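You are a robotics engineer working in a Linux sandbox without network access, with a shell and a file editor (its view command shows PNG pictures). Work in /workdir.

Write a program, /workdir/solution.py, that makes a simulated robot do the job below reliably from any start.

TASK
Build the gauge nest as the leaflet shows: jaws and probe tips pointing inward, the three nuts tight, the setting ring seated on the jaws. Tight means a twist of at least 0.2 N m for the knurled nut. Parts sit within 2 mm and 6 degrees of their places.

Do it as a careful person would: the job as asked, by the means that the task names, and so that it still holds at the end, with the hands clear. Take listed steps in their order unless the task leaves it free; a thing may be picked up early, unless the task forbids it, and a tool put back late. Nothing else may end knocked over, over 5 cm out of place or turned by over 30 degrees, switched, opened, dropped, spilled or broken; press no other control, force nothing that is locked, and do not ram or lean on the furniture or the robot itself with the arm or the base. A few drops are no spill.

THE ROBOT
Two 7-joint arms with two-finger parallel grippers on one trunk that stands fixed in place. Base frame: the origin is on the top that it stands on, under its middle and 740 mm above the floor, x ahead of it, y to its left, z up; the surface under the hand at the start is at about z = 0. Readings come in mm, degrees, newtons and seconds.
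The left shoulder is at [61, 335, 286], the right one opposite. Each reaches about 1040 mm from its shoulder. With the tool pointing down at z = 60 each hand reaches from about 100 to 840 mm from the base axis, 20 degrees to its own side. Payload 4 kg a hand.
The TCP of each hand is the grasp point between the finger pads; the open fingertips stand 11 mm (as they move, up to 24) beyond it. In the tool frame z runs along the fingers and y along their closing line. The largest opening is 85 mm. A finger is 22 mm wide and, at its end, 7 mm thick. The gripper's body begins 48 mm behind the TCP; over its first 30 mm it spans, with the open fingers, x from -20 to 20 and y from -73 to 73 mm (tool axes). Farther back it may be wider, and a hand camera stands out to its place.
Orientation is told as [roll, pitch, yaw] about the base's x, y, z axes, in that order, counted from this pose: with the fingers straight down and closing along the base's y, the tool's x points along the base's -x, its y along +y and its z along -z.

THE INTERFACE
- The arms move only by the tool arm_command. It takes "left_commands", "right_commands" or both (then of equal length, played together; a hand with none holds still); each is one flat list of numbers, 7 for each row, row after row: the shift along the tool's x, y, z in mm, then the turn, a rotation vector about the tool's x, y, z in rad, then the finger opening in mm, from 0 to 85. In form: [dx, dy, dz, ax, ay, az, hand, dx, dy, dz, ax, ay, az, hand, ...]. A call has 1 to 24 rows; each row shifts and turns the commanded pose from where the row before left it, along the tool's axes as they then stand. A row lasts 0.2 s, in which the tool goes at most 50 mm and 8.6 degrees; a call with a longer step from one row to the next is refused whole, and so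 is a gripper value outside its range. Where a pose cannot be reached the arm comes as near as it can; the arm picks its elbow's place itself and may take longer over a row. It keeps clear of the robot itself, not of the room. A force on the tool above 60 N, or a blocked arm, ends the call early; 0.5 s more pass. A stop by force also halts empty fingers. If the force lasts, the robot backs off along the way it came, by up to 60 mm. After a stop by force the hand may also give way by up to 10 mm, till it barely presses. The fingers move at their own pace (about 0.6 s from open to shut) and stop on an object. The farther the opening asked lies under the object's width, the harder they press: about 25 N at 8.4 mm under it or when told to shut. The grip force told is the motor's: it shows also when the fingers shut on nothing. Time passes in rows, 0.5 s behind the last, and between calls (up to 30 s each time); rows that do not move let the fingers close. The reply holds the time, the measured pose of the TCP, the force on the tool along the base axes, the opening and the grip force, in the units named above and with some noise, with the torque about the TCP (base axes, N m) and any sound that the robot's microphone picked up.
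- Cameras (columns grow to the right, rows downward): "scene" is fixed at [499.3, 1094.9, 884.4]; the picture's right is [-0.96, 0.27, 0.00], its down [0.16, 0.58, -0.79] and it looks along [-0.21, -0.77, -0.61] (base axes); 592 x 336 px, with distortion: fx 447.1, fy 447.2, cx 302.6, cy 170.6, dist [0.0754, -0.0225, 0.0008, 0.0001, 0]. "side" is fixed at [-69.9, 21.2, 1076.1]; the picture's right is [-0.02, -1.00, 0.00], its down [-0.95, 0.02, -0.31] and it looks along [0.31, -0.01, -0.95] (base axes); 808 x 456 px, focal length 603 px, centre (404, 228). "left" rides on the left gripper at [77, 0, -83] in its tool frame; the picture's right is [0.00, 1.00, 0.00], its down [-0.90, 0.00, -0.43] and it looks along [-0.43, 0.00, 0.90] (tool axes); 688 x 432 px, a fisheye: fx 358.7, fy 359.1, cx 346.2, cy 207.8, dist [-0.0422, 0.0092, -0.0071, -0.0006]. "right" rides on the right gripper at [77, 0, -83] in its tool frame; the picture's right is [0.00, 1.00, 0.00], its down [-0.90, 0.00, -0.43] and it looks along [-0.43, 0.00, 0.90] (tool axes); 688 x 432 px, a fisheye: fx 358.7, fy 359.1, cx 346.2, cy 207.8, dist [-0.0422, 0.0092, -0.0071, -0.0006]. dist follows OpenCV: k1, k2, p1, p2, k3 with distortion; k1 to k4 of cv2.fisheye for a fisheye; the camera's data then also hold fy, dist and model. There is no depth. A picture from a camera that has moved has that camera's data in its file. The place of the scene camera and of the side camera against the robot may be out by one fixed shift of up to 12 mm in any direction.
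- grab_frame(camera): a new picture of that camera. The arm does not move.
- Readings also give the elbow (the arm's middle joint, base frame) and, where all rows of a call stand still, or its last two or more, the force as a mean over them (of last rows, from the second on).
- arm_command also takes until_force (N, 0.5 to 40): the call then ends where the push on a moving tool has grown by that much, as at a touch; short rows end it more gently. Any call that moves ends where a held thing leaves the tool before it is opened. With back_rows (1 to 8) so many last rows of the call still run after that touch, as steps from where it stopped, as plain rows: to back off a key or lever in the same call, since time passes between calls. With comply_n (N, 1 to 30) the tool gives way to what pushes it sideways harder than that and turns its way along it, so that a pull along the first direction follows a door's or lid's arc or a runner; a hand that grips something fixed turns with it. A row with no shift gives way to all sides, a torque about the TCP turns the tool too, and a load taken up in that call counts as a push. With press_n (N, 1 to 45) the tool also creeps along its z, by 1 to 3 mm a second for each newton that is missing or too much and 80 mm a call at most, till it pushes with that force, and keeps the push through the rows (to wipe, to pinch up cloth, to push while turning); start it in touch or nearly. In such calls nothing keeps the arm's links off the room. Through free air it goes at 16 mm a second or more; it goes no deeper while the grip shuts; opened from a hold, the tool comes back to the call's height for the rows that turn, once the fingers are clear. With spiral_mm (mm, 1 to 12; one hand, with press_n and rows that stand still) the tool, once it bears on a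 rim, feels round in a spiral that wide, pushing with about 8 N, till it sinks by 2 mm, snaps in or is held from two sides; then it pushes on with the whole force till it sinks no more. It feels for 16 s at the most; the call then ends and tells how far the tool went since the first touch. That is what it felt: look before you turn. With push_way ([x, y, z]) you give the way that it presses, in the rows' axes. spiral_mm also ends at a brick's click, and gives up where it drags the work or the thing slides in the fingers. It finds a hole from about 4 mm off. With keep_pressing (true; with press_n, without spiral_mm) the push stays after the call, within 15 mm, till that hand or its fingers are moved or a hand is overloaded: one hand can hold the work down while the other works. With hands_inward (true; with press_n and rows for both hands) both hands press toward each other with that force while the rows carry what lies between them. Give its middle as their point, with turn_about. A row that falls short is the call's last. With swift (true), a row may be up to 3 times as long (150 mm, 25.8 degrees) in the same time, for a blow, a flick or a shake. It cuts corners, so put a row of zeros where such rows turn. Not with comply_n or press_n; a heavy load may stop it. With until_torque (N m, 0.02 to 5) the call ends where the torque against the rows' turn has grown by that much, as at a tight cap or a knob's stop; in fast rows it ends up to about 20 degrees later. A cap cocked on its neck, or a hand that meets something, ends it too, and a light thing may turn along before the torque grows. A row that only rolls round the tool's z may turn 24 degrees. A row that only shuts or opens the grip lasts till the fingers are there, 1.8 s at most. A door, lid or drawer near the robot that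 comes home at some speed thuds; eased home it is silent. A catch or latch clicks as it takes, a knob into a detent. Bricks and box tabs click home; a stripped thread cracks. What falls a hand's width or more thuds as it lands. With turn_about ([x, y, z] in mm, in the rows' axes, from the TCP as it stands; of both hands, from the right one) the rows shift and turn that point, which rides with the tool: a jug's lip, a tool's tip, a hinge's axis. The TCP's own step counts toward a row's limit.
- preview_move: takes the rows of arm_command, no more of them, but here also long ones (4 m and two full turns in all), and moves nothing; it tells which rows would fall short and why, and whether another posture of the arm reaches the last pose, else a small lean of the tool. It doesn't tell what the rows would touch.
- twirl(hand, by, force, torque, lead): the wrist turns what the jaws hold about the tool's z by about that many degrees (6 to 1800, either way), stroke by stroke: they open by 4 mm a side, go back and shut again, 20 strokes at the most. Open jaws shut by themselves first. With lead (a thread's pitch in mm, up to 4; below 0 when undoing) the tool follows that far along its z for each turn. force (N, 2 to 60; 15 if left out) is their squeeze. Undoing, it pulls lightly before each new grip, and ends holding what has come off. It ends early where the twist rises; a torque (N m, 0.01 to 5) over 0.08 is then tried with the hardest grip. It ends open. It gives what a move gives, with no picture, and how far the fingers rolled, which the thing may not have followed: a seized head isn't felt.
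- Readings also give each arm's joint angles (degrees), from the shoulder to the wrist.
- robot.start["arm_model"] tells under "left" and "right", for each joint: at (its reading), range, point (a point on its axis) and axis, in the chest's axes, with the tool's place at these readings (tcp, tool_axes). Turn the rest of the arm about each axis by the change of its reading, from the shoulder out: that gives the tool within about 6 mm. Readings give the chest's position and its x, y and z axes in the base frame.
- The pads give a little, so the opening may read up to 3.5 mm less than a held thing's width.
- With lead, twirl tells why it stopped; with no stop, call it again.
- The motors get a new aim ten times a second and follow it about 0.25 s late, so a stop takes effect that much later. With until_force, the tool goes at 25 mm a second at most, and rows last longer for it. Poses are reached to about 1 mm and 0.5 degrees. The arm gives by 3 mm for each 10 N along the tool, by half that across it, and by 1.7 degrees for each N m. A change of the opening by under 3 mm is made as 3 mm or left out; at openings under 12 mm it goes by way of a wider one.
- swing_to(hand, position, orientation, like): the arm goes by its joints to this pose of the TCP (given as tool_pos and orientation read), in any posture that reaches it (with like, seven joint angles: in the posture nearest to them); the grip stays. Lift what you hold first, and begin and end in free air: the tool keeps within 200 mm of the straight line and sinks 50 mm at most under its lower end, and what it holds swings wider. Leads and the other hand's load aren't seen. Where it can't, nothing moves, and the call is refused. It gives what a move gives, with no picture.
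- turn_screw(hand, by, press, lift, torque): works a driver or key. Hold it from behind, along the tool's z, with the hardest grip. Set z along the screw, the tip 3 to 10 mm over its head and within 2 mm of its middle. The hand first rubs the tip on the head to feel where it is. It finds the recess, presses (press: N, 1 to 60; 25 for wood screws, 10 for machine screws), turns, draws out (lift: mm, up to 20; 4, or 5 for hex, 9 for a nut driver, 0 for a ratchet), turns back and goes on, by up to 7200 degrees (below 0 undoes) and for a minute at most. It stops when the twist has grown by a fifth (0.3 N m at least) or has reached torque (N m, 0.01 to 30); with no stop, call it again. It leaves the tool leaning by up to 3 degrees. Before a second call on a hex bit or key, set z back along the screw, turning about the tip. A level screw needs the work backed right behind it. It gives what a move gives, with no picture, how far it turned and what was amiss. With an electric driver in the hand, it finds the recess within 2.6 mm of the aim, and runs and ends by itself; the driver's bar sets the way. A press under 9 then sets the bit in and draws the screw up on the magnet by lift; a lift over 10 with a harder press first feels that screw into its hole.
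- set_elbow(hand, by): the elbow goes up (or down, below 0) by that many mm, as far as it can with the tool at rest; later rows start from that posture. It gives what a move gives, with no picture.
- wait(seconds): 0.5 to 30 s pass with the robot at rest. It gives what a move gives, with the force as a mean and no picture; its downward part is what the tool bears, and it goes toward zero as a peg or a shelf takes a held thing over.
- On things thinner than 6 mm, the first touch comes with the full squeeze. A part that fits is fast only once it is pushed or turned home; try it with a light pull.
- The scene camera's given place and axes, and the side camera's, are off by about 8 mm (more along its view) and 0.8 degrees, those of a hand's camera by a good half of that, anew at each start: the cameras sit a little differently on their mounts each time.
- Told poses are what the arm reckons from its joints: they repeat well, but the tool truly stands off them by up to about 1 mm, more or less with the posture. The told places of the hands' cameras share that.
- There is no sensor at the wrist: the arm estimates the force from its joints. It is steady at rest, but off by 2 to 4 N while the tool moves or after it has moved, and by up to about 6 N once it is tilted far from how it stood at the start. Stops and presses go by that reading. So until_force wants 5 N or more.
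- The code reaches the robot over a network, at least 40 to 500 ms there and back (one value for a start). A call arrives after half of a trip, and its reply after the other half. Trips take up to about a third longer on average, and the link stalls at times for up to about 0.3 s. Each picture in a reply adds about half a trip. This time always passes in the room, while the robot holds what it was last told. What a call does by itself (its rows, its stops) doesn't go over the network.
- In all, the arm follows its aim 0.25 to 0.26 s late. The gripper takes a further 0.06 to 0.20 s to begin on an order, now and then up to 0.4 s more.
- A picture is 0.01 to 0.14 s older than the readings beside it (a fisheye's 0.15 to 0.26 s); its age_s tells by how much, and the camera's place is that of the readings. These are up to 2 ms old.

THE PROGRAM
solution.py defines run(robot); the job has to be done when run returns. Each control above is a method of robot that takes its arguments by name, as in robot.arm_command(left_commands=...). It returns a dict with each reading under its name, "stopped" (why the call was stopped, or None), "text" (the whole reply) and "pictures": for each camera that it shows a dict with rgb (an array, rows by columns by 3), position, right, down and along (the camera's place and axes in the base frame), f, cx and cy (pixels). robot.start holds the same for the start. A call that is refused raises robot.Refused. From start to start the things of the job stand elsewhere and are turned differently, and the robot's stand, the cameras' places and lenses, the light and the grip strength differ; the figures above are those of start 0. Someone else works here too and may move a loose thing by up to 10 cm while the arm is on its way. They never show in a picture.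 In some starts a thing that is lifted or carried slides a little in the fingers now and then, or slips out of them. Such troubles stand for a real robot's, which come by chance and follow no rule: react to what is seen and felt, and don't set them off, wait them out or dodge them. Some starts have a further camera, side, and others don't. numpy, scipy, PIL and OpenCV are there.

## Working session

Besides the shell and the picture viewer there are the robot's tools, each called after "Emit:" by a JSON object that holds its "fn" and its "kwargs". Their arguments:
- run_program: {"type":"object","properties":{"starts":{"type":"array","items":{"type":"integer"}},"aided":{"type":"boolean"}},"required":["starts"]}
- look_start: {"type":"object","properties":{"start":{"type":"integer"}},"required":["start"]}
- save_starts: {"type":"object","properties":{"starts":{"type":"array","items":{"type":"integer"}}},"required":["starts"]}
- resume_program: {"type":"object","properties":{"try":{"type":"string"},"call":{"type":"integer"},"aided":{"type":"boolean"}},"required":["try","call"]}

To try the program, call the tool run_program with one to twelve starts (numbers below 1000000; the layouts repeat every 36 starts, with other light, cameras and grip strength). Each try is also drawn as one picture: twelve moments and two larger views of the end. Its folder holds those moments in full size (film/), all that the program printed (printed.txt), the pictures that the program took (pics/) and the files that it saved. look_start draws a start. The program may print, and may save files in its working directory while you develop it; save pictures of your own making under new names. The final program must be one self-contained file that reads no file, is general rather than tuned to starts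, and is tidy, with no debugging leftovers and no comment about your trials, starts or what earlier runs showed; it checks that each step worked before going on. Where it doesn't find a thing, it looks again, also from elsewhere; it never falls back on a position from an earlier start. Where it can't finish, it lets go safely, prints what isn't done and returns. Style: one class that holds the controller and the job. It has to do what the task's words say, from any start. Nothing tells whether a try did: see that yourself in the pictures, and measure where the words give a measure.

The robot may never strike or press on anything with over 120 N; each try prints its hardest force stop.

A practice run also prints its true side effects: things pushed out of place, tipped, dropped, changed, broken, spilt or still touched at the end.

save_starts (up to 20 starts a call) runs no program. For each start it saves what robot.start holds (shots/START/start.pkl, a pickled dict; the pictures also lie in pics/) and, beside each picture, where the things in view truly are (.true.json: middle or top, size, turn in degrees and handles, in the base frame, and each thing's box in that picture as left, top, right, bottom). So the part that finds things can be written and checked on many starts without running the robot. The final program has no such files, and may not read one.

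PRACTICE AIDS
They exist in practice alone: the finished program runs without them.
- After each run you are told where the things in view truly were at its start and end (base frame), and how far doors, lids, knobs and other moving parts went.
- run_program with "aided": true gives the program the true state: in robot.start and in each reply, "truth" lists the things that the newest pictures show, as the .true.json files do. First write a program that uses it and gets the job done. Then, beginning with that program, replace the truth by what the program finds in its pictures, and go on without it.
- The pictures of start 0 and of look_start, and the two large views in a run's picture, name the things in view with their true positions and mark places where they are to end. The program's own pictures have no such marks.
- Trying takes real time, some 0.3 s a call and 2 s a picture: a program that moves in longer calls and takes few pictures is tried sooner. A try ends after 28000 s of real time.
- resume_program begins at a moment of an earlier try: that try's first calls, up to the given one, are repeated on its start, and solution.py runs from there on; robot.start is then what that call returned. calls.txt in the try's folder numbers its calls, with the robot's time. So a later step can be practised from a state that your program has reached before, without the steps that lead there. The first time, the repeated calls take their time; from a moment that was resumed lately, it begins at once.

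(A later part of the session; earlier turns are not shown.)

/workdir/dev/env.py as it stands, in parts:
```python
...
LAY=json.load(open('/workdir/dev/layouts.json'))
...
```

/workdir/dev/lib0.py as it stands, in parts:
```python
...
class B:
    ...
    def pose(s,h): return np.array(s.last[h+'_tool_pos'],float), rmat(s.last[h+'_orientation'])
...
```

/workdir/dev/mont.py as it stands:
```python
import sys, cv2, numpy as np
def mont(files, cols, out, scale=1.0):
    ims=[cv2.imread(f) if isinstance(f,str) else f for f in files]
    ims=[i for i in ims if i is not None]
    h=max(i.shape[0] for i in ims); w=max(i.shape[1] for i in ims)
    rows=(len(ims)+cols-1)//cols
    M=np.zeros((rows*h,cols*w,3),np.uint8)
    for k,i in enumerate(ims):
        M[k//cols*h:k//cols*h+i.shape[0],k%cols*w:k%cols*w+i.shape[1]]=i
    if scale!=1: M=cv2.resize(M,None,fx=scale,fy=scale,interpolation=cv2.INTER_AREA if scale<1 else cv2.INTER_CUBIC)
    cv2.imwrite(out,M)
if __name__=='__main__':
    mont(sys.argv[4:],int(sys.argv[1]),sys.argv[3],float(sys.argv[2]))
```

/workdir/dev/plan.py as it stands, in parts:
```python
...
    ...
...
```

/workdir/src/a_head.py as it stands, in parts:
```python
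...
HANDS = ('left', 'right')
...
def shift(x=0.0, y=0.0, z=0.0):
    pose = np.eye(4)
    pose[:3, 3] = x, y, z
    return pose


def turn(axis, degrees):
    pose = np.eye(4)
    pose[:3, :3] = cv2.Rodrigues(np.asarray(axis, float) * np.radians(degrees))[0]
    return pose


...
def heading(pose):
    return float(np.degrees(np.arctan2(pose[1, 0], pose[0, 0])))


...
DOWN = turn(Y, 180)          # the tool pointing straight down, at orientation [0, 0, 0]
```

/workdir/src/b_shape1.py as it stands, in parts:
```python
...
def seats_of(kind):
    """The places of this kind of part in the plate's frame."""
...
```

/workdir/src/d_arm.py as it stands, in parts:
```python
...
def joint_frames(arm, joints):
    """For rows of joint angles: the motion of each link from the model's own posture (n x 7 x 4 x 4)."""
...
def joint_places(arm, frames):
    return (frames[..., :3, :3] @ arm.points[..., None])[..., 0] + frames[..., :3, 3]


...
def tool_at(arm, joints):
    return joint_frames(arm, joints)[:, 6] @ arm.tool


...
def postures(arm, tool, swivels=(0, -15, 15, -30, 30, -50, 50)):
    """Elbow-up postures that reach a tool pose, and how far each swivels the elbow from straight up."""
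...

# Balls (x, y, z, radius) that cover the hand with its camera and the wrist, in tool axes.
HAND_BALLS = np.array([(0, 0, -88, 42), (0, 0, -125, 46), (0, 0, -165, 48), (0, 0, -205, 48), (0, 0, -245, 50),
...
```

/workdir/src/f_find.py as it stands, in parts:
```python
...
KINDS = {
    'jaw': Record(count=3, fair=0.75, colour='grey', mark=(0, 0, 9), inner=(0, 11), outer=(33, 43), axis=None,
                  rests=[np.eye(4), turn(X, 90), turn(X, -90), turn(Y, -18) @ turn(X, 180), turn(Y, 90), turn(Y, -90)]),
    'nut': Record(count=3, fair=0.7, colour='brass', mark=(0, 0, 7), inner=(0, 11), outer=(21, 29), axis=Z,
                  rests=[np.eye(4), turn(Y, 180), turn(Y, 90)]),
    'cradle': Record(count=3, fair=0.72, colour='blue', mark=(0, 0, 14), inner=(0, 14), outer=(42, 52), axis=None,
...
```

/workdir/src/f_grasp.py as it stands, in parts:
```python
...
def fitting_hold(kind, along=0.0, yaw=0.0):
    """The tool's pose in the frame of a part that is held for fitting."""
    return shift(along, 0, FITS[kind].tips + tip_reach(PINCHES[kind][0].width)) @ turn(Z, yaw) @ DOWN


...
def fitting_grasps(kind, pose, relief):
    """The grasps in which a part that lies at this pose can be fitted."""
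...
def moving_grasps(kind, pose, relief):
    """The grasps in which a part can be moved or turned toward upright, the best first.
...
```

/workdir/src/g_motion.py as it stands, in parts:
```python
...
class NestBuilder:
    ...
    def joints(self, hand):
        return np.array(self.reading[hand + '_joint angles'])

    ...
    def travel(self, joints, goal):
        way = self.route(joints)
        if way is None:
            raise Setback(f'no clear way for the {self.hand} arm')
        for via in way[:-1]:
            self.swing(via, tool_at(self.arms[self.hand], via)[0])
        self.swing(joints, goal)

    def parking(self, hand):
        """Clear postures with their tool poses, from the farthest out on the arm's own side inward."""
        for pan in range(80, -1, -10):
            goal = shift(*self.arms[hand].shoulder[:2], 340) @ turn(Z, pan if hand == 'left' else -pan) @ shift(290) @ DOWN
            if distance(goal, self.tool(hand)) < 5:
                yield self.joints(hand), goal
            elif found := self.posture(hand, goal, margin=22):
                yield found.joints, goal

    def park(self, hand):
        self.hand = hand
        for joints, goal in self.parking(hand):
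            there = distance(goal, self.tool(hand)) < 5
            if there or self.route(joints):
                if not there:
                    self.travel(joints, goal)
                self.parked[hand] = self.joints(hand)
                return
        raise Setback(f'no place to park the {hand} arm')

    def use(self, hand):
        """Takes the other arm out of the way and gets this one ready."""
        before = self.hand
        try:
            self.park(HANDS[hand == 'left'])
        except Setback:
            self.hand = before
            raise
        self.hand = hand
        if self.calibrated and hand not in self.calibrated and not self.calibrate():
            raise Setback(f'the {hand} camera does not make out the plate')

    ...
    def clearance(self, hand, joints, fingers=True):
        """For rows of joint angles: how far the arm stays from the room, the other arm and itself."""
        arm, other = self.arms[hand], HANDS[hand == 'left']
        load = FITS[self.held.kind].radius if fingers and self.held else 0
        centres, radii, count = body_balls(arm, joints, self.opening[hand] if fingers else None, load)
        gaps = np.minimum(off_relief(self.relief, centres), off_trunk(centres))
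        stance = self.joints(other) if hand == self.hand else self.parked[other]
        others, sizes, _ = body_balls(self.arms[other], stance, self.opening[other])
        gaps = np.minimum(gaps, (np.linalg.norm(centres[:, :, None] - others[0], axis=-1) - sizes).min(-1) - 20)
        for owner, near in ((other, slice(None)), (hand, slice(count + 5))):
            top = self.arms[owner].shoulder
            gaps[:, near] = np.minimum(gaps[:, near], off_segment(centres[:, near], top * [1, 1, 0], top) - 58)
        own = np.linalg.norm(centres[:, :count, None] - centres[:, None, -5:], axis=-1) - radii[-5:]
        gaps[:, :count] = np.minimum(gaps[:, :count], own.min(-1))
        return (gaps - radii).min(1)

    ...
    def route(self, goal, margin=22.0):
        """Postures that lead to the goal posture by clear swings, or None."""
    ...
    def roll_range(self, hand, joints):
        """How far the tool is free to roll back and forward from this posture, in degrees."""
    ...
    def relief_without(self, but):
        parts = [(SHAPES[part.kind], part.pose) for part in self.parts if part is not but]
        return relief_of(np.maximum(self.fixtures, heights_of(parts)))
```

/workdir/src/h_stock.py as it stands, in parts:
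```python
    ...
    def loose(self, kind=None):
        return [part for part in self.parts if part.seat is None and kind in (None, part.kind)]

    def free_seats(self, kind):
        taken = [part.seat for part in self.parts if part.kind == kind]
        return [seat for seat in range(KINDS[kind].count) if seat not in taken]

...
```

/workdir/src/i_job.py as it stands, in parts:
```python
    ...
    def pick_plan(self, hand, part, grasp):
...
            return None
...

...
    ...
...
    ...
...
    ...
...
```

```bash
        goal = grasp.pose @ grasp.hold
        found = self.posture(hand, hover_over(goal), goal)
        if found is None:
            return None
        failed = sum(distance(goal, miss) < 8 and angle_between(goal, miss) < 25 for miss in part.misses)
        return Record(hand=hand, part=part, grasp=grasp, joints=found.joints, cost=found.cost + grasp.cost + 150 * failed)

    def seat_plan(self, hand, kind, hold, seats):
        """The handiest way for a hand to bring a part in this hold to one of the seats, or None."""
        plans = []
        for seat, yaw in itertools.product(seats, FITS[kind].turns):
            place = seats_of(kind)[seat] @ turn(Z, yaw)
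            goal = self.plate @ place @ hold
            found = self.posture(hand, shift(z=HOVER) @ goal, goal)
            if found and kind == 'nut':
                back, forward = self.roll_range(hand, found.onward)
                found.cost += 0.5 * (264 + back - forward) if min(-back, forward) >= 18 else np.inf
            if found and found.cost < np.inf:
                plans.append(Record(hand=hand, seat=seat, place=place, joints=found.joints, cost=found.cost))
        return cheapest(plans)

    def fitting_plan(self, parts):
        """The handiest way to pick up one of the parts and fit it in the same grasp, or None."""
        choices = [(part, fitting_grasps(part.kind, part.pose, self.relief_without(part))) for part in parts]
        plans, seatings = [], {}
        for hand in (self.hand, HANDS[self.hand == 'left']):
            for part, grasp in ((part, grasp) for part, grasps in choices for grasp in grasps):
                if (hand, grasp.rank) not in seatings:
                    seatings[hand, grasp.rank] = self.seat_plan(hand, part.kind, grasp.hold, self.free_seats(part.kind))
                if seatings[hand, grasp.rank] and (plan := self.pick_plan(hand, part, grasp)):
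                    plan.seating = seatings[hand, grasp.rank]
                    plan.cost += plan.seating.cost + 60 * (hand != self.hand)
                    plans.append(plan)
            if plans and cheapest(plans).cost < 120:
                break
        return cheapest(plans)

    def moving_plan(self, parts):
        """The handiest way to pick up one of the parts and set it down where it is better placed, or None."""
        plans = []
        for part in parts:
            grasps = moving_grasps(part.kind, part.pose, self.relief_without(part))
            for hand in HANDS:
                found = filter(None, (self.pick_plan(hand, part, grasp) for grasp in grasps))
                plans += itertools.islice(found, 8)
        plans.sort(key=lambda plan: plan.cost + 40 * (plan.hand != self.hand))
        return next((plan for plan in plans[:12] if self.staging(plan.hand, plan.part, plan.grasp)), None)

    def staging(self, hand, part, grasp, handy=True):
        """A free place on the bench for a part in this grasp, if handy one from which it can be fitted; or None."""
        relief, points = self.relief_without(part)[::10, ::10], MAP_POINTS[::10, ::10]
        spots = points[(relief[..., 15] == 0) & (off_trunk(points + 100 * Z) > 110)]
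        outs = np.linalg.norm(spots[:, :2] - self.arms[hand].shoulder[:2], axis=1)
        costs = (np.linalg.norm(spots - part.pose[:3, 3], axis=1) + np.linalg.norm(spots - self.plate[:3, 3], axis=1)
                 + 3 * np.maximum(np.abs(outs - 480) - 130, 0))
        for _ in range(min(len(spots), 14)):
            spot, options = spots[costs.argmin()], []
            costs[np.linalg.norm(spots - spot, axis=1) < 70] = np.inf
            for yaw in range(0, 360, 30):
                pose = shift(*spot) @ turn(Z, yaw) @ grasp.rest
                goal = shift(z=grasp.drop) @ pose @ grasp.hold
                if found := self.posture(hand, shift(z=HOVER) @ goal, goal):
                    options.append(Record(pose=pose, goal=goal, joints=found.joints, cost=found.cost))
            for option in sorted(options, key=lambda option: option.cost)[:2]:
                if not handy or turns_from_upright(option.pose) or self.fitting_plan([new_part(part.kind, option.pose)]):
                    return option
        return None

    # ---- handling parts

    def pick(self, plan):
        """Looks at the part from close by, grips it and lifts it."""
        part, grasp, kind = plan.part, plan.grasp, plan.part.kind
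        self.use(plan.hand)
        part.misses.append(grasp.pose @ grasp.hold)
        self.grip(grasp.opening)
        self.travel(plan.joints, hover_over(grasp.pose @ grasp.hold))
        view, doubted = self.look(), part.score < SURE
        part.pose = grasp.pose
        self.refine(part, view)
        if part.score < 0.7:
            self.forget(part)
            self.phantoms.append(part)
            self.lost_at = self.lost_at if doubted else part.pose[:3, 3] * [1, 1, 0]
            self.take_stock(view, [kind])
            raise Setback(f'a {kind} is no longer where it was seen')
        goal = part.pose @ grasp.hold
        if (part.seat is not None or distance(part.pose, grasp.pose) > 8 or angle_between(part.pose, grasp.pose) > 10
                or finger_costs(self.relief_without(part), goal[None], grasp.width)[1][0] == np.inf):
            part.misses.pop()
            raise Setback(f'a {kind} lies otherwise than it seemed from afar')
        self.move(hover_over(goal, 0.6))
        if self.move(goal, step=5, until_force=8) or distance(goal, self.tool(self.hand)) > 3:
            raise Setback(f'the fingers did not get down around a {kind}')
        self.grip(grasp.width - SQUEEZE)
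        if abs(self.width(self.hand) - grasp.width) > 3.5:
            self.grip(grasp.opening)
            raise Setback(f'the fingers did not close on a {kind}')
        self.bare |= shade_of(part)
        self.forget(part)
        self.held = Record(**vars(grasp), kind=kind, part=part)
        self.update_relief()
        self.lift(HOVER)

    def release(self, pose, seat=None):
        held, self.held = self.held, None
        part = new_part(held.kind, pose)
        part.seat = seat
        self.parts.append(part)
        self.grip(held.width + 14)
        self.lift(HOVER)
        self.update_relief()
        return part

    def put_aside(self):
        """Sets the held part down on the bench."""
        place = self.staging(self.hand, self.held.part, self.held) or self.staging(self.hand, self.held.part, self.held, False)
        if place is None:
            raise Setback(f'no free place for a {self.held.kind}')
        self.travel(place.joints, shift(z=HOVER) @ place.goal)
        self.move(shift(z=20) @ place.goal)
        self.move(place.goal, step=4, until_force=8)
        self.release(place.pose)

    def measure_hold(self, view):
        """Finds how the part sits in the fingers now."""
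        held, shape, fair = self.held, SHAPES[self.held.kind], KINDS[self.held.kind].fair
        best, middle = Record(support=0.0), shift(*middle_of(held.kind, inverse(held.hold)))
        for along, down, pitch in itertools.product((0, -4, 4), (0, 4, 8, -4), (0, -9, 9)):
            def placed(x):
                slide = nudge([along + x[0], x[1], down + x[2], 0, pitch + x[3], x[4]])
                return middle @ slide @ inverse(middle) @ inverse(held.hold)
            x, support = fit_edges(lambda x: [(view, shape, view.tool @ placed(x))], (2, 0.5, 1.5, 2, 1), (7, 4, 3, 2, 2))
            if support > best.support:
                best = Record(support=support, hold=inverse(placed(x)))
            if best.support > fair:
                break
        planned = fitting_hold(held.kind, *FITS[held.kind].holds[held.rank])
        if best.support < 0.6 * fair or angle_between(best.hold, planned) > 9 or distance(best.hold, planned) > 8:
            raise Setback(f'a {held.kind} has slid too far in the fingers')
        held.hold = best.hold

    def lower(self, goal):
        """Lets the held part down until it bears, feeling for the way in if it stands high; whether it is home."""
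        def height():
            return self.tool(self.hand)[2, 3] - goal[2, 3]
        self.move(shift(z=-3) @ goal, step=4, until_force=8)
        for _ in range(2):
            if height() > 1.7:
                self.send([np.zeros(6)] * 3, press_n=10, spiral_mm=2.5)
                self.aim[self.hand] = self.tool(self.hand)
        return height() <= 1.7

    def fit(self, seating):
        """Carries the held part to its seat, sets it in and checks it."""
        kind, place = self.held.kind, seating.place
        stand = NUT_START if kind == 'nut' else 0.0
        self.travel(seating.joints, shift(z=HOVER) @ self.plate @ place @ self.held.hold)
        for _ in range(3):
            self.move(shift(z=FITS[kind].free + 14) @ self.plate @ place @ self.held.hold)
            view = self.look()
            self.measure_hold(view)
            view.screens += moved_solids(view.tool @ inverse(self.held.hold), SHAPES[kind].solids)
            seat = self.sight_plate(view) @ place
            self.move(shift(z=FITS[kind].free + 3) @ seat @ self.held.hold)
            if self.lower(shift(z=stand) @ seat @ self.held.hold):
                break
            self.lift(FITS[kind].free + 5)
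        else:
            raise Setback(f'a {kind} does not go onto its seat')
        if kind == 'nut':
            self.move(shift(z=stand - 1.5) @ seat @ turn(Z, -18) @ self.held.hold)
        part = self.release(shift(z=stand) @ seat, seating.seat)
        self.reviewed &= kind != 'ring'
        if not self.sits(part, [self.look()]):
            self.give_up_on(part, f'a {kind} is not on its seat')

    def twist(self):
        """The torque with which the tool bears clockwise on what it holds, but for the reading's offset."""
        self.send([np.zeros(6)] * 3)
        return self.reading[self.hand + '_wrist_torque'][2]

    def nip_up(self, seat, outward):
        """Turns a nut on in a deep grip, which the jaw leaves room for only in short strokes; whether it is tight."""
        width = PINCHES['nut'][0].width
        hold = shift(*seat[:3, :3].T @ (3 * outward)) @ shift(z=-1.5) @ fitting_hold('nut')
        for _ in range(3):
            self.move(seat @ turn(Z, 15) @ hold, step=5, until_force=10)
            self.grip(width - SQUEEZE - 2)
            self.move(seat @ turn(Z, -15) @ hold, twist=2.5)
            loaded = self.twist()
            self.grip(width + 9)
            if loaded - self.twist() > TIGHT:
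                return True
        return False

    def tighten(self, nut):
        """Runs a nut down in long strokes with the fingertips over the jaw's wall, then draws it tight."""
        width, hold = PINCHES['nut'][0].width, fitting_hold('nut')
        plan = self.seat_plan(self.hand, 'nut', hold, [nut.seat]) or self.seat_plan(HANDS[self.hand == 'left'], 'nut', hold, [nut.seat])
        if plan is None:
            raise Setback('no room to turn a nut')
        self.use(plan.hand)
        self.grip(width + 9)
        self.travel(plan.joints, shift(z=HOVER) @ self.plate @ plan.place @ hold)
        seat = self.sight_plate(self.look()) @ plan.place
        square = seat @ shift(z=JAW_WALL - JAW_STEP + 1.6 + tip_reach(width)) @ DOWN
        self.move(shift(z=15) @ square)
        if self.move(square, step=5, until_force=8):
            raise Setback('the fingers did not get down around a nut')
        back, forward = self.roll_range(self.hand, self.joints(self.hand))

        def roll_to(angle, **options):
            now = (rotation_between(square, self.aim[self.hand])[2] - back + 30) % 360 + back - 30
            return self.roll(angle - now, **options)
        for _ in range(int(9 * 360 / max(forward - back, 36))):
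            roll_to(back)
            self.grip(width - SQUEEZE)
            stopped = roll_to(forward, until_torque=0.15)
            self.grip(width + 9)
            if stopped:
                roll_to(0)
                if self.nip_up(seat, unit((seat - self.plate)[:3, 3] * [1, 1, 0])):
                    nut.pose, nut.tight = seat, True
                    break
                self.move(square)
        self.lift(HOVER)
        if not nut.tight:
            raise Setback('a nut does not draw tight')
        if not self.sits(nut, [self.look()]):
            nut.tight = False
            raise Setback('a nut is stiff but not down on its jaw')

    # ---- the job

    def get_bearings(self):
        """Raises both hands, then finds the plate and the parts."""
        for self.hand in HANDS:
            self.lift(max(330 - self.aim[self.hand][2, 3], 0))
        for hand in HANDS[::-1]:
            if not self.calibrated or self.missing(SURE):
                self.use(hand)
                self.survey()
        if not self.calibrated:
            self.seen[:] = False
            raise Setback('the nest plate was not found')
        self.parked[self.hand] = next(self.parking(self.hand), [self.joints(self.hand)])[0]

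    def advance(self, kind):
        """Fits a part of the kind that is due, or brings a part nearer to that; what lies on the plate goes first."""
        strays = [part for part in self.loose() if len(part.misses) < 4
                  and off_plate(self.plate, corners_of(part.kind, part.pose)).min() < -6]
        for parts in filter(None, (strays, self.loose(kind))):
            due = all(part.kind == kind for part in parts)
            plan = self.fitting_plan(parts) if due and (parts is not strays or len(strays) == 1) else None
            if plan is None or plan.cost > 300:
                plan = self.moving_plan(parts) or plan
            if plan:
                self.pick(plan)
                return self.fit(plan.seating) if hasattr(plan, 'seating') else self.put_aside()
        for part in self.loose(kind):
            if view := self.inspect(part.pose[:3, 3] * [1, 1, 0], 260, filter(None, [part.view])):
                self.refine(part, view)
            if part.score < 0.7:
                self.give_up_on(part, f'a {kind} is no longer where it was seen')
        raise Setback(f'no way to grasp a {kind}')

    def next_step(self):
        """Does what is due next; False when the nest is complete and checked."""
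        slack = [part for part in self.parts if part.kind == 'nut' and part.seat is not None and not part.tight]
        due = [kind for kind in KINDS if self.free_seats(kind)]
        if self.aim[self.hand][2, 3] < 90:
            self.lift(105 - self.aim[self.hand][2, 3])
        if self.held:
            self.put_aside()
        elif not self.calibrated:
            self.get_bearings()
        elif self.missing():
            self.search()
        elif slack:
            self.tighten(slack[0])
        elif not self.reviewed and any(part.seat is not None for part in self.parts):
            self.review()
        elif due:
            self.reviewed = True
            self.advance(due[0])
        else:
            return False
        return True

    def not_done(self):
        todo = [f'{len(self.free_seats(kind))} x fit a {kind}' for kind in KINDS if self.free_seats(kind)]
        slack = KINDS['nut'].count - sum(part.tight for part in self.parts)
        return todo + [f'{slack} x tighten a nut'] * bool(slack)

    def stand_clear(self):
        """Lets go of what is still held, on whatever lies under it, and takes the hand away."""
        try:
            if self.held:
                self.move(shift(z=-self.aim[self.hand][2, 3]) @ self.aim[self.hand], step=5, until_force=8)
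                self.release(self.tool(self.hand) @ inverse(self.held.hold))
            self.lift(max(150 - self.aim[self.hand][2, 3], 0))
            self.park(self.hand)
        except Setback as setback:
            print('While standing clear:', setback)

    def build(self):
        """Works on until the nest is complete, or until many steps in a row have brought it no further."""
        best = idle = 0
        while idle < 14:
            try:
                if not self.next_step():
                    break
            except Setback as setback:
                print('Setback:', setback)
            done = sum((part.seat is not None) + part.tight for part in self.parts)
            best, idle = max(best, done), 0 if done > best else idle + 1
        self.stand_clear()
        print('Not done: ' + '; '.join(self.not_done()) if self.not_done() else 'The gauge nest is built.')


def run(robot):
    NestBuilder(robot).build()
E
python3 - <<'E'
def sub(f,a,b):
    s=open(f).read(); assert s.count(a)==1,(f,a,s.count(a)); open(f,'w').write(s.replace(a,b))
sub('/workdir/src/f_find.py',"found.append(Record(kind=kind, pose=pose, score=score, view=view, seat=None, tight=False, misses=[]))","found.append(new_part(kind, pose, score, view))")
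sub('/workdir/src/f_find.py','''def corners_of(''','''def new_part(kind, pose, score=1.0, view=None):
    """A part: where it is, how well and in which view it was seen, its seat, and the grasps that were tried on it."""
    return Record(kind=kind, pose=pose, score=score, view=view, seat=None, tight=False, misses=[])


def corners_of(''')
sub('/workdir/src/f_grasp.py','''HOVER, SQUEEZE = 70.0, 12.0
''','''HOVER, SQUEEZE = 70.0, 12.0
NUT_START, TIGHT = 5.8, 0.27          # how far over its seat a nut meets the thread; the twist to reach, N m


def cheapest(plans):
    return min(plans, key=lambda plan: plan.cost, default=None)


def hover_over(tool, share=1.0):
    """Where the hand waits before a grasp: back along the fingers and higher."""
    return shift(z=0.35 * share * HOVER) @ tool @ shift(z=-0.65 * share * HOVER)
''')
sub('/workdir/src/f_grasp.py','''            grasps.append(Record(pose=alike, hold=hold, rank=rank, width=width, opening=opening, cost=cost + 2 * abs(along)))''','''            grasps.append(Record(pose=alike, hold=hold, width=width, opening=opening, cost=cost + 2 * abs(along),
                                 rest=shift(z=-lowest(kind, np.eye(4))), drop=0.0, rank=rank))''')
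E
cat > dev/plan.py <<'E'
exec(open('/workdir/dev/env.py').read())
import builtins
def log(*a): pass
class Fake(NestBuilder):
    def __init__(s,i,jitter=0):
        s.L=LAY[str(i)]; st=start(i); super().__init__(Record(start=st)); s.reading=dict(st); s.ev=[]; s.dq=0
        s.plate=shift(*s.L['plate']); s.calibrated=set(HANDS); s.parts=[new_part(p.kind,p.pose) for p in true_parts(i)]
        for p in s.parts:
            if off_plate(s.plate,p.pose[:3,3])<-5: p.pose=shift(z=12)@p.pose
        s.update_relief()
        for h in HANDS:
            s.hand=h; s.lift(max(330-s.aim[h][2,3],0))
        s.park('left'); s.hand='right'; s.parked['right']=next(s.parking('right'))[0]
    def chart(s,v): pass
    def update_relief(s):
        s.fixtures=np.maximum(dev_heights(s.L),heights_of([(PLATE,s.plate)])); s.relief=s.relief_without(None)
    def put(s,q,T):
        h=s.hand; s.reading[h+'_joint angles']=list(q); s.reading[h+'_tool_pos']=list(T[:3,3]); s.reading[h+'_orientation']=list(Rotation.from_matrix((T@DOWN)[:3,:3]).as_euler('xyz',degrees=True)); s.aim[h]=T
    def swing(s,q,T): s.dq+=np.abs(q-s.joints(s.hand)).max(); s.put(q,T)
    def move(s,goal,**o):
        q,ok=settle(s.arms[s.hand],s.joints(s.hand)[None],goal,12)
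        if not ok[0] or joint_room(s.arms[s.hand],q)[0]<0: s.ev.append('!short')
        s.put(q[0],goal)
    def grip(s,o): s.opening[s.hand]=min(o,85); s.reading[s.hand+'_grip_width']=o+SQUEEZE
    def look(s): return Record(screens=[],tool=np.eye(4),pose=s.aim[s.hand]@s.mount[s.hand])
    def inspect(s,*a): return None
    def refine(s,p,v): pass
    def measure_hold(s,v): pass
    def sight_plate(s,v): return s.plate
    def lower(s,g): s.move(g); return True
    def sits(s,p,v): return True
    def roll(s,d,**o): s.rr=abs(d); return 'x'
    def nip_up(s,*a): s.ev.append('r%d'%np.diff(s.roll_range(s.hand,s.joints(s.hand)))[0]); return True
    def pick(s,p):
        g=p.grasp; t=np.degrees(np.arccos(min(-(g.pose@g.hold)[2,2],1)))
        s.ev.append(p.part.kind[0].upper() if 0 else (p.hand[0].upper() if p.hand=='left' else '')+p.part.kind[0]+('' if hasattr(p,'seating') else '[mv t%d w%d c%d u%d]'%(t,g.width,p.cost,turns_from_upright(g.rest)))+('(%d)'%p.cost if hasattr(p,'seating') and p.cost>200 else ''))
        super().pick(p)
if __name__=='__main__':
    for i in map(int,sys.argv[1:]):
        t=time.process_time(); f=Fake(i); out=[]
        _p=print; print=lambda *a:f.ev.append('<'+' '.join(map(str,a))+'>')
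        f.build(); print=_p
        print(i,'%.0fs dq%d'%(time.process_time()-t,f.dq),' '.join(f.ev).replace('<The gauge nest is built.>','OK')[:420],flush=True)
E
python3 dev/plan.py 0 2
```

```text
Traceback (most recent call last):
  File "/workdir/dev/plan.py", line 1, in <module>
    exec(open('/workdir/dev/env.py').read())
    ~~~~^^^^^^^^^^^^^^^^^^^^^^^^^^^^^^^^^^^^
  File "<string>", line 2, in <module>
  File "/workdir/src/h_stock.py", line 4
    def loose(self, kind=None):
IndentationError: unexpected indent
```

```bash
cd /workdir && sed -i "s|^for f in sorted(glob.glob('/workdir/src/\*.py')): exec.*|open('/workdir/dev/all.py','w').write(''.join(open(f).read() for f in sorted(glob.glob('/workdir/src/*.py')))); exec(compile(open('/workdir/dev/all.py').read(),'/workdir/dev/all.py','exec'))|" dev/env.py && export OMP_NUM_THREADS=1 OPENBLAS_NUM_THREADS=1; python3 dev/plan.py 0 2 2>&1 | tail -20
```

```text
0 10s dq2555 j j j[mv t0 w49 c45 u0] j n r258 n[mv t27 w26 c49 u0] n r258 n[mv t27 w26 c62 u0] n r258 c c c[mv t14 w46 c64 u0] c p p Lp[mv t14 w69 c95 u0] Lp Lr OK
2 153s dq1914 p[mv t0 w14 c35 u0] j j[mv t27 w22 c51 u0] j j[mv t28 w49 c64 u0] j n r258 n r258 n r258 c c <Setback: no way to grasp a cradle> <Setback: no way to grasp a cradle> <Setback: no way to grasp a cradle> <Setback: no way to grasp a cradle> <Setback: no way to grasp a cradle> <Setback: no way to grasp a cradle> <Setback: no way to grasp a cradle> <Setback: no way to grasp a cradle> <Setback: no way to grasp a cradle> <Se
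```

```bash
cd /workdir && python3 - <<'E'
s=open('dev/plan.py').read()
s=s.replace("""        _p=print; print=lambda *a:f.ev.append('<'+' '.join(map(str,a))+'>')
        f.build(); print=_p
""","""        try:
            while f.next_step(): assert len(f.ev)<45
            f.stand_clear(); f.ev.append('OK')
        except (Setback,AssertionError) as e: f.ev.append(f'<{e}>'+str([p.pose[:2,3].round() for p in f.loose(str(e).split(' ')[-1])])); f.ev.append(str(f.L['plate']))
""").replace("s.ev.append('r%d'%np.diff(s.roll_range(s.hand,s.joints(s.hand)))[0]); return True","r=np.diff(s.roll_range(s.hand,s.joints(s.hand)))[0]; s.ev+=['r%d'%r]*int(r<240); return True")
open('dev/plan.py','w').write(s)
E
export OMP_NUM_THREADS=1 OPENBLAS_NUM_THREADS=1; (python3 dev/plan.py $(seq 1 2 35) > /tmp/a.txt 2>&1 & python3 dev/plan.py $(seq 2 2 35) > /tmp/b.txt 2>&1; wait); cat /tmp/a.txt /tmp/b.txt | sort -n | sed 's/ u0\]/]/g; s/\[mv /[/g; s/array//g'
```

```text
1 5s dq3196 Lj Lj Lj[t27 w22 c46] Lj Ln Ln Ln Lc Lc c p p[t14 w69 c76] p p[t27 w69 c78] p Lr OK
2 15s dq1848 p[t0 w14 c35] j j[t27 w22 c51] j j[t28 w49 c64] j n n n c c <no way to grasp a cradle>[([ 170., -772.])] [338.2, -288.4]
3 7s dq4218 j j[t27 w49 c69] j j[t38 w22 c83] j n n n c c c[t14 w24 c74] Lc p p p[t27 w69 c82] Lp r OK
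4 5s dq2537 j j j[t14 w49 c88] j n n n[t14 w26 c46] n c c c p p p[t52 w69 c101] p r OK
5 18s dq3285 Lj Lj[t14 w49 c58] Lj Lj[t14 w49 c77] Lj Ln[t27 w26 c54] Ln Ln[t14 w26 c60] Ln Ln[t38 w26 c68] Ln Lc Lc Lc Lp Lp[t15 w69 c72] Lp Lp[t0 w14 c61] Lp Lr OK
6 6s dq2988 j Lj Lj Ln n n[t14 w26 c53] n c c c p p p[t0 w69 c54] p r OK
7 20s dq1745 j Lj Lj[t0 w49 c53] Lj n n <no way to grasp a nut>[([ 402., -775.])] [288.2, -238.39999999999998]
8 9s dq2543 j j j[t0 w49 c49] j n n n[t14 w26 c74] n c c c p p Lp Lr[t27 w80 c55] Lr OK
9 3s dq2622 j j Lj Ln n n c c c p p p[t52 w69 c126] p r OK
10 4s dq2668 j j Lj Ln Ln Ln Lc c c[t14 w46 c53] c p p p r OK
11 9s dq1723 j j[t0 w49 c40] j j[t27 w22 c56] j n n[t15 w26 c50] n n[t14 w26 c88] n c c[t14 w46 c62] c <no way to grasp a cradle>[([ 601., -867.])] [338.2, -488.4]
12 10s dq3101 j j j[t14 w22 c80] j n n[t14 w26 c47] n n[t15 w26 c47] n c c c p p Lp Lr OK
13 9s dq3016 p[t0 w14 c56] j j j[t14 w49 c41] j n n n[t38 w26 c69] n c c[t15 w24 c57] c c[t14 w46 c68] c p p Lp Lr OK
14 8s dq2627 j j j n n n[t27 w26 c65] n c c c p p Lp Lr[t27 w80 c63] Lr OK
15 9s dq3300 j j[t14 w22 c57] j j[t27 w49 c70] j n n n c c c[t0 w46 c39] Lc p p p[t27 w69 c91] Lp r OK
16 9s dq3253 j j[t27 w22 c74] j j[t38 w22 c82] j n n n c c c[t15 w46 c55] Lc p p p[t0 w14 c43] Lp r OK
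17 7s dq2956 Lj Lj Lj[t0 w49 c54] Lj Ln n n[t28 w26 c83] n c c c[t15 w24 c83] c p p p r OK
18 5s dq1414 j j[t14 w49 c47] j j[t14 w49 c63] j n n n c c[t0 w46 c41] c <no way to grasp a cradle>[([ 521., -895.])] [338.2, -488.4]
19 14s dq718 j Lj <no way to grasp a jaw>[([143.,  21.])] [238.2, -188.39999999999998]
20 6s dq2855 j j[t0 w49 c49] j j[t0 w49 c47] j n n n c c c[t14 w24 c60] c p p p r OK
21 11s dq3663 Lj Lj[t14 w49 c50] Lj Lj[t27 w22 c60] Lj Ln n n[t27 w26 c50] n c c c[t0 w46 c33] c p p p r[t14 w80 c53] r OK
22 8s dq2768 j Lj Lj Ln Ln Ln[t15 w26 c40] Ln Lc Lc Lc Lp p p[t0 w14 c94] p r[t14 w80 c73] r OK
23 10s dq3060 j Lj Lj[t15 w49 c70] Lj Ln n n[t15 w26 c70] n c c[t15 w24 c61] c c[t27 w46 c77] c p p p[t38 w69 c117] p r[t14 w80 c54] r OK
24 11s dq3475 j j j Ln Ln[t28 w26 c62] Ln n[t52 w26 c126] n c c c Lp Lp p[t14 w69 c95] p r OK
25 1s dq363 j j <no way to grasp a jaw>[([ 554., -406.])] [288.2, -538.4]
26 6s dq2888 Lj Lj Lj[t27 w49 c72] Lj Ln n n[t14 w26 c51] n c c c p p[t15 w69 c80] p <no way to grasp a probe>[([ 470., -109.])] [338.2, 211.60000000000002]
27 11s dq3854 j j[t0 w49 c33] j j[t27 w22 c54] j n n n[t14 w26 c83] n c c c[t0 w46 c62] Lc p p p[t0 w14 c108] Lp Lr[t28 w80 c48] Lr OK
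28 5s dq2634 j j[t14 w49 c52] j j[t14 w49 c55] j n n Ln Lc c c p p <no way to grasp a probe>[([ 249., -476.])] [338.2, 111.60000000000002]
29 20s dq1858 j Lj Lj[t14 w49 c53] Lj n n <no way to grasp a nut>[([ 372., -733.])] [288.2, -238.39999999999998]
30 5s dq573 j[t14 w22 c59] j j[t15 w22 c46] j <no way to grasp a jaw>[([499., 349.])] [288.2, 161.60000000000002]
31 21s dq1261 j j Lj n n <no way to grasp a nut>[([ 283., -790.])] [288.2, -238.39999999999998]
32 8s dq2937 j Lj(201) Lj[t15 w49 c54] Lj n n n[t14 w26 c47] n c c c p p p r[t15 w80 c59] r OK
33 6s dq2733 j j j n n n[t14 w26 c52] n c c c[t0 w46 c38] c p p[t28 w69 c82] p p[t27 w69 c120] p r OK
34 4s dq3187 Lj Lj Lj[t27 w22 c83] Lj Ln Ln n c c c[t14 w46 c63] c p <no way to grasp a probe>[([ 516., -179.]), ([ 311., -380.])] [338.2, 211.60000000000002]
35 16s dq2104 j j j[t27 w22 c62] j n n n c c c[t14 w46 c63] Lc p p <no way to grasp a probe>[([ 324., -839.])] [338.2, -288.4]
```

```bash
cd /workdir && python3 - <<'E'
def sub(f,a,b):
    s=open(f).read(); assert s.count(a)==1,(f,a,s.count(a)); open(f,'w').write(s.replace(a,b))
sub('src/i_job.py','''        outs = np.linalg.norm(spots[:, :2] - self.arms[hand].shoulder[:2], axis=1)
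        costs = (np.linalg.norm(spots - part.pose[:3, 3], axis=1) + np.linalg.norm(spots - self.plate[:3, 3], axis=1)
                 + 3 * np.maximum(np.abs(outs - 480) - 130, 0))
''','''        awkward = {h: 4 * np.maximum(np.abs(np.linalg.norm(spots[:, :2] - self.arms[h].shoulder[:2], axis=1) - 500) - 150, 0)
                   for h in HANDS}
        fitters = [h for h in HANDS if self.seat_plan(h, part.kind, fitting_hold(part.kind), self.free_seats(part.kind))]
        costs = (np.linalg.norm(spots - part.pose[:3, 3], axis=1) + np.linalg.norm(spots - self.plate[:3, 3], axis=1)
                 + awkward[hand] + np.min([awkward[h] + 150 * (h != hand) for h in fitters or HANDS], axis=0))
''')
s=open('dev/plan.py').read()
s=s.replace("f.ev.append(str(f.L['plate']))","f.ev=f.ev[-1:]+[str(f.L['plate']),why(f,str(e).split(' ')[-1])]").replace("if __name__==","""def why(f,kind):
    o=''
    for p in f.loose(kind):
        R=f.relief_without(p); G=moving_grasps(kind,p.pose,R); F=fitting_grasps(kind,p.pose,R)
        o+=f' yaw {heading(p.pose):.0f} fit {len(F)} mv {len(G)}'
        for h in HANDS:
            ik=[postures(f.arms[h],g.pose@g.hold)[0] for g in G]
            best=max([f.clearance(h,q,False).max() for q in ik if len(q)],default=-99)
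            o+=f' | {h[0]}: ik {sum(len(q)>0 for q in ik)} gap {best:.0f} pick {sum(bool(f.pick_plan(h,p,g)) for g in G)} seat {bool(f.seat_plan(h,kind,fitting_hold(kind),f.free_seats(kind)))}'
    return o
if __name__==""")
open('dev/plan.py','w').write(s)
E
cat > dev/all.sh <<'E'
export OMP_NUM_THREADS=1 OPENBLAS_NUM_THREADS=1; cd /workdir; a=(); b=(); n=0; for i in "$@"; do if ((n++%2)); then a+=($i); else b+=($i); fi; done
(python3 dev/plan.py ${a[@]} > /tmp/a.txt 2>&1 & python3 dev/plan.py ${b[@]} > /tmp/b.txt 2>&1; wait); cat /tmp/a.txt /tmp/b.txt | sort -n | sed 's/ u0\]/]/g; s/\[mv /[/g; s/array//g'
E
bash dev/all.sh 2 7 11 18 19 25 26 28 29 30 31 34 35
```

```text
    exec(open('/workdir/dev/env.py').read())
    ~~~~^^^^^^^^^^^^^^^^^^^^^^^^^^^^^^^^^^^^
  File "/workdir/dev/plan.py", line 1, in <module>
  File "<string>", line 2, in <module>
  File "<string>", line 3, in <module>
NameError: name 'np' is not defined
Traceback (most recent call last):
2 6s dq3060 p[t0 w14 c35] j j[t27 w22 c51] j j[t28 w49 c64] j n n n c c c[t0 w24 c34] Lc Lp p p r OK
11 9s dq1723 <no way to grasp a cradle>[([ 601., -867.])] [338.2, -488.4]  yaw 94 fit 0 mv 0 | l: ik 0 gap -99 pick 0 seat False | r: ik 0 gap -99 pick 0 seat True
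19 15s dq718 <no way to grasp a jaw>[([143.,  21.])] [238.2, -188.39999999999998]  yaw -102 fit 6 mv 28 | l: ik 22 gap 31 pick 3 seat False | r: ik 22 gap 31 pick 6 seat False
26 6s dq2888 <no way to grasp a probe>[([ 470., -109.])] [338.2, 211.60000000000002]  yaw -53 fit 0 mv 2 | l: ik 2 gap 8 pick 0 seat True | r: ik 2 gap 8 pick 0 seat True
29 25s dq1858 <no way to grasp a nut>[([ 372., -733.])] [288.2, -238.39999999999998]  yaw -43 fit 24 mv 432 | l: ik 0 gap -99 pick 0 seat False | r: ik 408 gap 31 pick 250 seat False
31 24s dq1261 <no way to grasp a nut>[([ 283., -790.])] [288.2, -238.39999999999998]  yaw -134 fit 24 mv 432 | l: ik 0 gap -99 pick 0 seat False | r: ik 408 gap 31 pick 212 seat False
35 6s dq2962 j j j[t27 w22 c62] j n n n c c c[t14 w46 c63] Lc p p p[t0 w14 c51] Lp r OK
```

```bash
cd /workdir && sed -i "s|^open('/workdir/dev/all.py','w').write(\(.*\)); exec.*|_src=\1; open('/workdir/dev/all.py','w').write(_src); exec(compile(_src,'/workdir/dev/all.py','exec'))|" dev/env.py && cat > dev/q.py <<'E'
__name__='q'
exec(open('/workdir/dev/plan.py').read())
seen=set()
for i in range(36):
    key=tuple(np.round(LAY[str(i)]['plate'][:2]))
    if key in seen: continue
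    seen.add(key); f=Fake(i); f.parts=[]; f.update_relief(); f.park('right'); out=[]
    for kind in ('jaw','nut','cradle','probe','ring'):
        o=kind[0]+':'
        for seat in range(KINDS[kind].count):
            t=''
            for h in HANDS:
                n=sum(bool(f.seat_plan(h,kind,fitting_hold(kind,0,y),[seat])) for y in {y for _,y in FITS[kind].holds})
                t+=(h[0]+str(n)) if n else ''
            o+=(t or 'NONE')+','
        out.append(o)
    print(i,[int(k) for k in key],' '.join(out),f.parked['right'][:4].round())
f=Fake(19); f.parts=[]; f.update_relief(); f.park('right')
for kind in('jaw','nut'):
  for h in HANDS:
    for y in (0,180):
        goal=f.plate@seats_of(kind)[2]@fitting_hold(kind,0,y)
        for g in (goal,shift(z=70)@goal):
            q,sw=postures(f.arms[h],g)
            print(kind,h,y,g[:3,3].round(),sw,f.clearance(h,q,False).round() if len(q) else '',q[:1].round())
E
python3 dev/q.py
```

```text
0 [338, 112] j:l2r2,l2r2,l2r2, n:l1r1,l1r1,l1r1, c:l1r1,l1r1,l1r1, p:l2r2,l2r2,l2r2, r:l1r1, [ 59. -13.  66. 105.]
1 [338, 212] j:l2r2,l2r2,l2r2, n:l1r1,l1r1,l1r1, c:l1r1,l1r1,l1r1, p:l2r2,l2r2,l2r2, r:l1r1, [ 91.  19. 116. 105.]
2 [338, -288] j:l2r2,l2r2,l2r2, n:l1r1,l1r1,r1, c:l1r1,l1,r1, p:l2r2,l1,r2, r:l1r1, [ 11.  19. 117. 105.]
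4 [338, -488] j:r2,r2,r2, n:r1,r1,r1, c:r1,r1,r1, p:r2,r2,r2, r:r1, [-164.   -6.  -75.  101.]
6 [338, 162] j:l2r2,l2r2,l2r2, n:l1r1,l1r1,l1r1, c:l1r1,l1r1,l1r1, p:l2r2,l2r2,l2r2, r:l1r1, [ 81.  19. 116. 105.]
7 [288, -238] j:l2r2,l2r2,l2, n:l1r1,l1r1,NONE, c:l1r1,NONE,l1r1, p:l2r2,NONE,l2r2, r:l1r1, [ 11.  19. 117. 105.]
8 [338, -188] j:l2r2,l2r2,l2r2, n:l1r1,l1r1,l1r1, c:l1r1,l1r1,l1r1, p:l2r2,l2r2,l2r2, r:l1r1, [ 11.  19. 116. 105.]
14 [338, 62] j:l2r2,l2r2,l2r2, n:l1r1,l1r1,l1r1, c:l1r1,l1r1,l1r1, p:l2r2,l2r2,l2r2, r:l1r1, [-114.   -6.  -75.  101.]
19 [238, -188] j:l2r2,l2r2,NONE, n:l1r1,l1r1,NONE, c:l1r1,l1,l1, p:l2r2,l2,l2r2, r:l1r1, [ 11.  19. 116. 105.]
24 [238, 112] j:l2r2,r2,l2r2, n:l1r1,r1,l1r1, c:l1r1,l1r1,l1r1, p:l2r2,l2r2,l2r2, r:l1r1, [ 59. -13.  66. 104.]
25 [288, -538] j:r2,r2,r2, n:r1,r1,r1, c:r1,r1,r1, p:r2,r2,r2, r:r1, [-164.   -6.  -74.  102.]
30 [288, 162] j:l2r2,l2r2,l2r2, n:l1r1,l1r1,l1r1, c:l1r1,r1,l1r1, p:l2r2,l2r2,l2r2, r:l1r1, [ 81.  19. 117. 105.]
jaw left 0 [ 212. -234.   38.] [  0. -15.  15. -30.  30. -50.  50.] [23. 23. 23. 23. 23. 23. -5.] [[75. 53. -0. 75.  0. 52. 45.]]
jaw left 0 [ 212. -234.  108.] [  0. -15.  15. -30.  30. -50.  50.] [ 3.  3.  3.  3.  3.  3. -5.] [[75. 47. -0. 72.  0. 61. 45.]]
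jaw left 180 [ 212. -234.   38.] [  0. -15.  15. -30.  30. -50.  50.] [23. 23. 23. 23. 23. 23. -5.] [[  75.   53.   -0.   75.   -0.   52. -135.]]
jaw left 180 [ 212. -234.  108.] [  0. -15.  15. -30.  30. -50.  50.] [ 3.  3.  4.  3.  4.  3. -5.] [[  75.   47.    0.   72.   -0.   61. -135.]]
jaw right 0 [ 212. -234.   38.] []  []
jaw right 0 [ 212. -234.  108.] []  []
jaw right 180 [ 212. -234.   38.] []  []
jaw right 180 [ 212. -234.  108.] []  []
nut left 0 [ 206. -244.   55.] [  0. -15.  15. -30.  30. -50.  50.] [ 8.  8.  8.  8.  8.  8. -6.] [[76. 52. -0. 72.  0. 55. 44.]]
nut left 0 [ 206. -244.  125.] [  0. -15.  15. -30.  30. -50.  50.] [-12. -12. -12. -12. -12. -12. -12.] [[76. 47. -0. 69.  0. 64. 44.]]
nut left 180 [ 206. -244.   55.] [  0. -15.  15. -30.  30. -50.  50.] [ 8.  8.  8.  8.  8.  8. -5.] [[  76.   52.    0.   72.   -0.   55. -136.]]
nut left 180 [ 206. -244.  125.] [  0. -15.  15. -30.  30. -50.  50.] [-11. -11. -11. -11. -11. -11. -11.] [[  76.   47.    0.   68.   -0.   64. -136.]]
nut right 0 [ 206. -244.   55.] []  []
nut right 0 [ 206. -244.  125.] []  []
nut right 180 [ 206. -244.   55.] []  []
nut right 180 [ 206. -244.  125.] []  []
```

```bash
cd /workdir && python3 - <<'E'
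def sub(f,a,b):
    s=open(f).read(); assert s.count(a)==1,(f,a,s.count(a)); open(f,'w').write(s.replace(a,b))
s=open('src/g_motion.py').read()
a=s.index('    def parking(self, hand):'); b=s.index('    def use(self, hand):')
s=s[:a]+'''    def parking(self, hand):
        """Clear postures out on the arm's own side, those that leave the other arm the most room first."""
        arm, side = self.arms[hand], 1 if hand == 'left' else -1
        joints = np.vstack([postures(arm, shift(*arm.shoulder[:2], 320) @ turn(Z, side * pan) @ shift(out) @ DOWN, (0, -15, 15))[0]
                            for pan in range(0, 81, 10) for out in (290, 360, 430)])
        joints = joints[self.clearance(hand, joints, False) > 22]
        return joints[np.argsort(-aloofness(arm, joints))]

    def park(self, hand):
        arm, self.hand = self.arms[hand], hand
        for joints in self.parking(hand)[:12]:
            if aloofness(arm, joints)[0] < aloofness(arm, self.joints(hand))[0] + 40:
                break
            if self.route(joints):
                self.travel(joints, tool_at(arm, joints)[0])
                break
        self.parked[hand] = self.joints(hand)

'''+s[b:]
open('src/g_motion.py','w').write(s)
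sub('src/g_motion.py','''        before = self.hand
        try:
            self.park(HANDS[hand == 'left'])
        except Setback:
            self.hand = before
            raise
        self.hand = hand
''','''        self.park(HANDS[hand == 'left'])
        self.hand = hand
''')
sub('src/g_motion.py','- sizes).min(-1) - 20)','- sizes).min(-1) - 8)')
sub('src/d_arm.py','''# Balls (x, y, z''','''def aloofness(arm, joints):
    """How far the wrist and the elbow keep back from the front and out to the arm's own side."""
    places = joint_places(arm, joint_frames(arm, joints)) - arm.shoulder
    return (places[:, 5] + places[:, 3]) @ np.array([-0.7, np.sign(arm.shoulder[1]), 0])


# Balls (x, y, z''')
sub('src/i_job.py',"self.parked[self.hand] = next(self.parking(self.hand), [self.joints(self.hand)])[0]","self.parked[self.hand] = next(iter(self.parking(self.hand)), self.joints(self.hand))")
sub('dev/plan.py',"next(s.parking('right'))[0]","s.parking('right')[0]")
sub('dev/q.py',"f.parked['right'][:4].round())","f.parked['right'][:4].round(),f.aim['right'][:3,3].round())")
s=open('dev/q.py').read(); open('dev/q.py','w').write(s[:s.index('f=Fake(19)')])
E
python3 dev/q.py | cut -c1-160;  bash dev/all.sh 7 18 19 25 28 29 30 31 34
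```

```text
0 [338, 112] j:l2r2,l2r2,l2r2, n:l1r1,l1r1,l1r1, c:l1r1,l1r1,l1r1, p:l2r2,l2r2,l2r2, r:l1r1, [ 61. -13.  69. 108.] [ 332. -429.  320.]
1 [338, 212] j:l2r2,l2r2,l2r2, n:l1r1,l1r1,l1r1, c:l1r1,l1r1,l1r1, p:l2r2,l2r2,l2r2, r:l1r1, [-90.  -6. -80. 105.] [ 350. -330.  320.]
2 [338, -288] j:l2r2,l2r2,l2r2, n:l1r1,l1r1,r1, c:l1r1,l1,r1, p:l2r2,l2,r2, r:l1r1, [-106.   21.  -37.   83.] [ 135. -753.  320.]
4 [338, -488] j:r2,r2,r2, n:r1,r1,r1, c:r1,r1,r1, p:r2,r2,r2, r:r1, [-106.   21.  -37.   83.] [ 135. -754.  320.]
6 [338, 162] j:l2r2,l2r2,l2r2, n:l1r1,l1r1,l1r1, c:l1r1,l1r1,l1r1, p:l2r2,l2r2,l2r2, r:l1r1, [-99.  -6. -80. 105.] [ 346. -380.  320.]
7 [288, -238] j:l2r2,l2r2,l2, n:l1r1,l1r1,l1, c:l1r1,l1,l1r1, p:l2r2,l2,l2r2, r:l1r1, [-106.   21.  -37.   83.] [ 135. -753.  320.]
8 [338, -188] j:l2r2,l2r2,l2r2, n:l1r1,l1r1,l1r1, c:l1r1,l1r1,l1r1, p:l2r2,l2r2,l2r2, r:l1r1, [-106.   21.  -37.   83.] [ 135. -753.  320.]
14 [338, 62] j:l2r2,l2r2,l2r2, n:l1r1,l1r1,l1r1, c:l1r1,l1r1,l1r1, p:l2r2,l2r2,l2r2, r:l1r1, [ 52. -13.  69. 108.] [ 311. -475.  320.]
19 [238, -188] j:l2r2,l2r2,l2, n:l1r1,l1r1,NONE, c:l1r1,l1,l1, p:l2r2,l2,l2r2, r:l1r1, [-106.   21.  -37.   83.] [ 135. -753.  320.]
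24 [238, 112] j:l2r2,r2,l2r2, n:l1r1,r1,l1r1, c:l1r1,l1r1,l1r1, p:l2r2,l2r2,l2r2, r:l1r1, [ 62. -13.  69. 108.] [ 333. -429.  320.]
25 [288, -538] j:r2,r2,r2, n:r1,r1,r1, c:r1,r1,r1, p:r2,r2,r2, r:r1, [-106.   21.  -37.   83.] [ 135. -754.  320.]
30 [288, 162] j:l2r2,l2r2,l2r2, n:l1r1,l1r1,l1r1, c:l1r1,r1,l1r1, p:l2r2,l2r2,l2r2, r:l1r1, [-99.  -6. -80. 105.] [ 346. -380.  320.]
7 11s dq5154 j Lj Lj[t0 w49 c46] Lj n n n[t0 w26 c31] Ln c c c[t0 w24 c45] Lc p p Lp[t14 w69 c118] Lp Lr[t27 w80 c53] Lr OK
18 6s dq1483 <no way to grasp a cradle>[([ 521., -895.])] [338.2, -488.4]  yaw -94 fit 0 mv 28 | l: ik 0 gap -99 pick 0 seat False | r: ik 8 gap -19 pick 0 seat True
19 30s dq1802 <no way to grasp a nut>[([ 364., -353.])] [238.2, -188.39999999999998]  yaw 93 fit 24 mv 420 | l: ik 156 gap 31 pick 74 seat False | r: ik 324 gap 31 pick 150 seat False
25 1s dq447 <no way to grasp a jaw>[([ 554., -406.])] [288.2, -538.4]  yaw -26 fit 0 mv 0 | l: ik 0 gap -99 pick 0 seat False | r: ik 0 gap -99 pick 0 seat True
28 5s dq2705 <no way to grasp a probe>[([ 249., -476.])] [338.2, 111.60000000000002]  yaw -146 fit 2 mv 20 | l: ik 6 gap -6 pick 0 seat True | r: ik 10 gap -51 pick 0 seat True
29 9s dq5535 j Lj Lj[t0 w49 c34] Lj n n n[t0 w26 c30] Ln c c[t14 w46 c55] c c[t38 w46 c74] Lc p p p[t27 w69 c85] Lp r OK
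30 1s dq657 <no way to grasp a jaw>[([499., 349.])] [288.2, 161.60000000000002]  yaw 31 fit 6 mv 28 | l: ik 28 gap 2 pick 0 seat True | r: ik 6 gap -9 pick 0 seat True
31 7s dq3838 <no clear way for the right arm>[] [288.2, -238.39999999999998] 
34 5s dq3652 <no way to grasp a probe>[([ 516., -179.])] [338.2, 211.60000000000002]  yaw -123 fit 0 mv 0 | l: ik 0 gap -99 pick 0 seat True | r: ik 0 gap -99 pick 0 seat True
```

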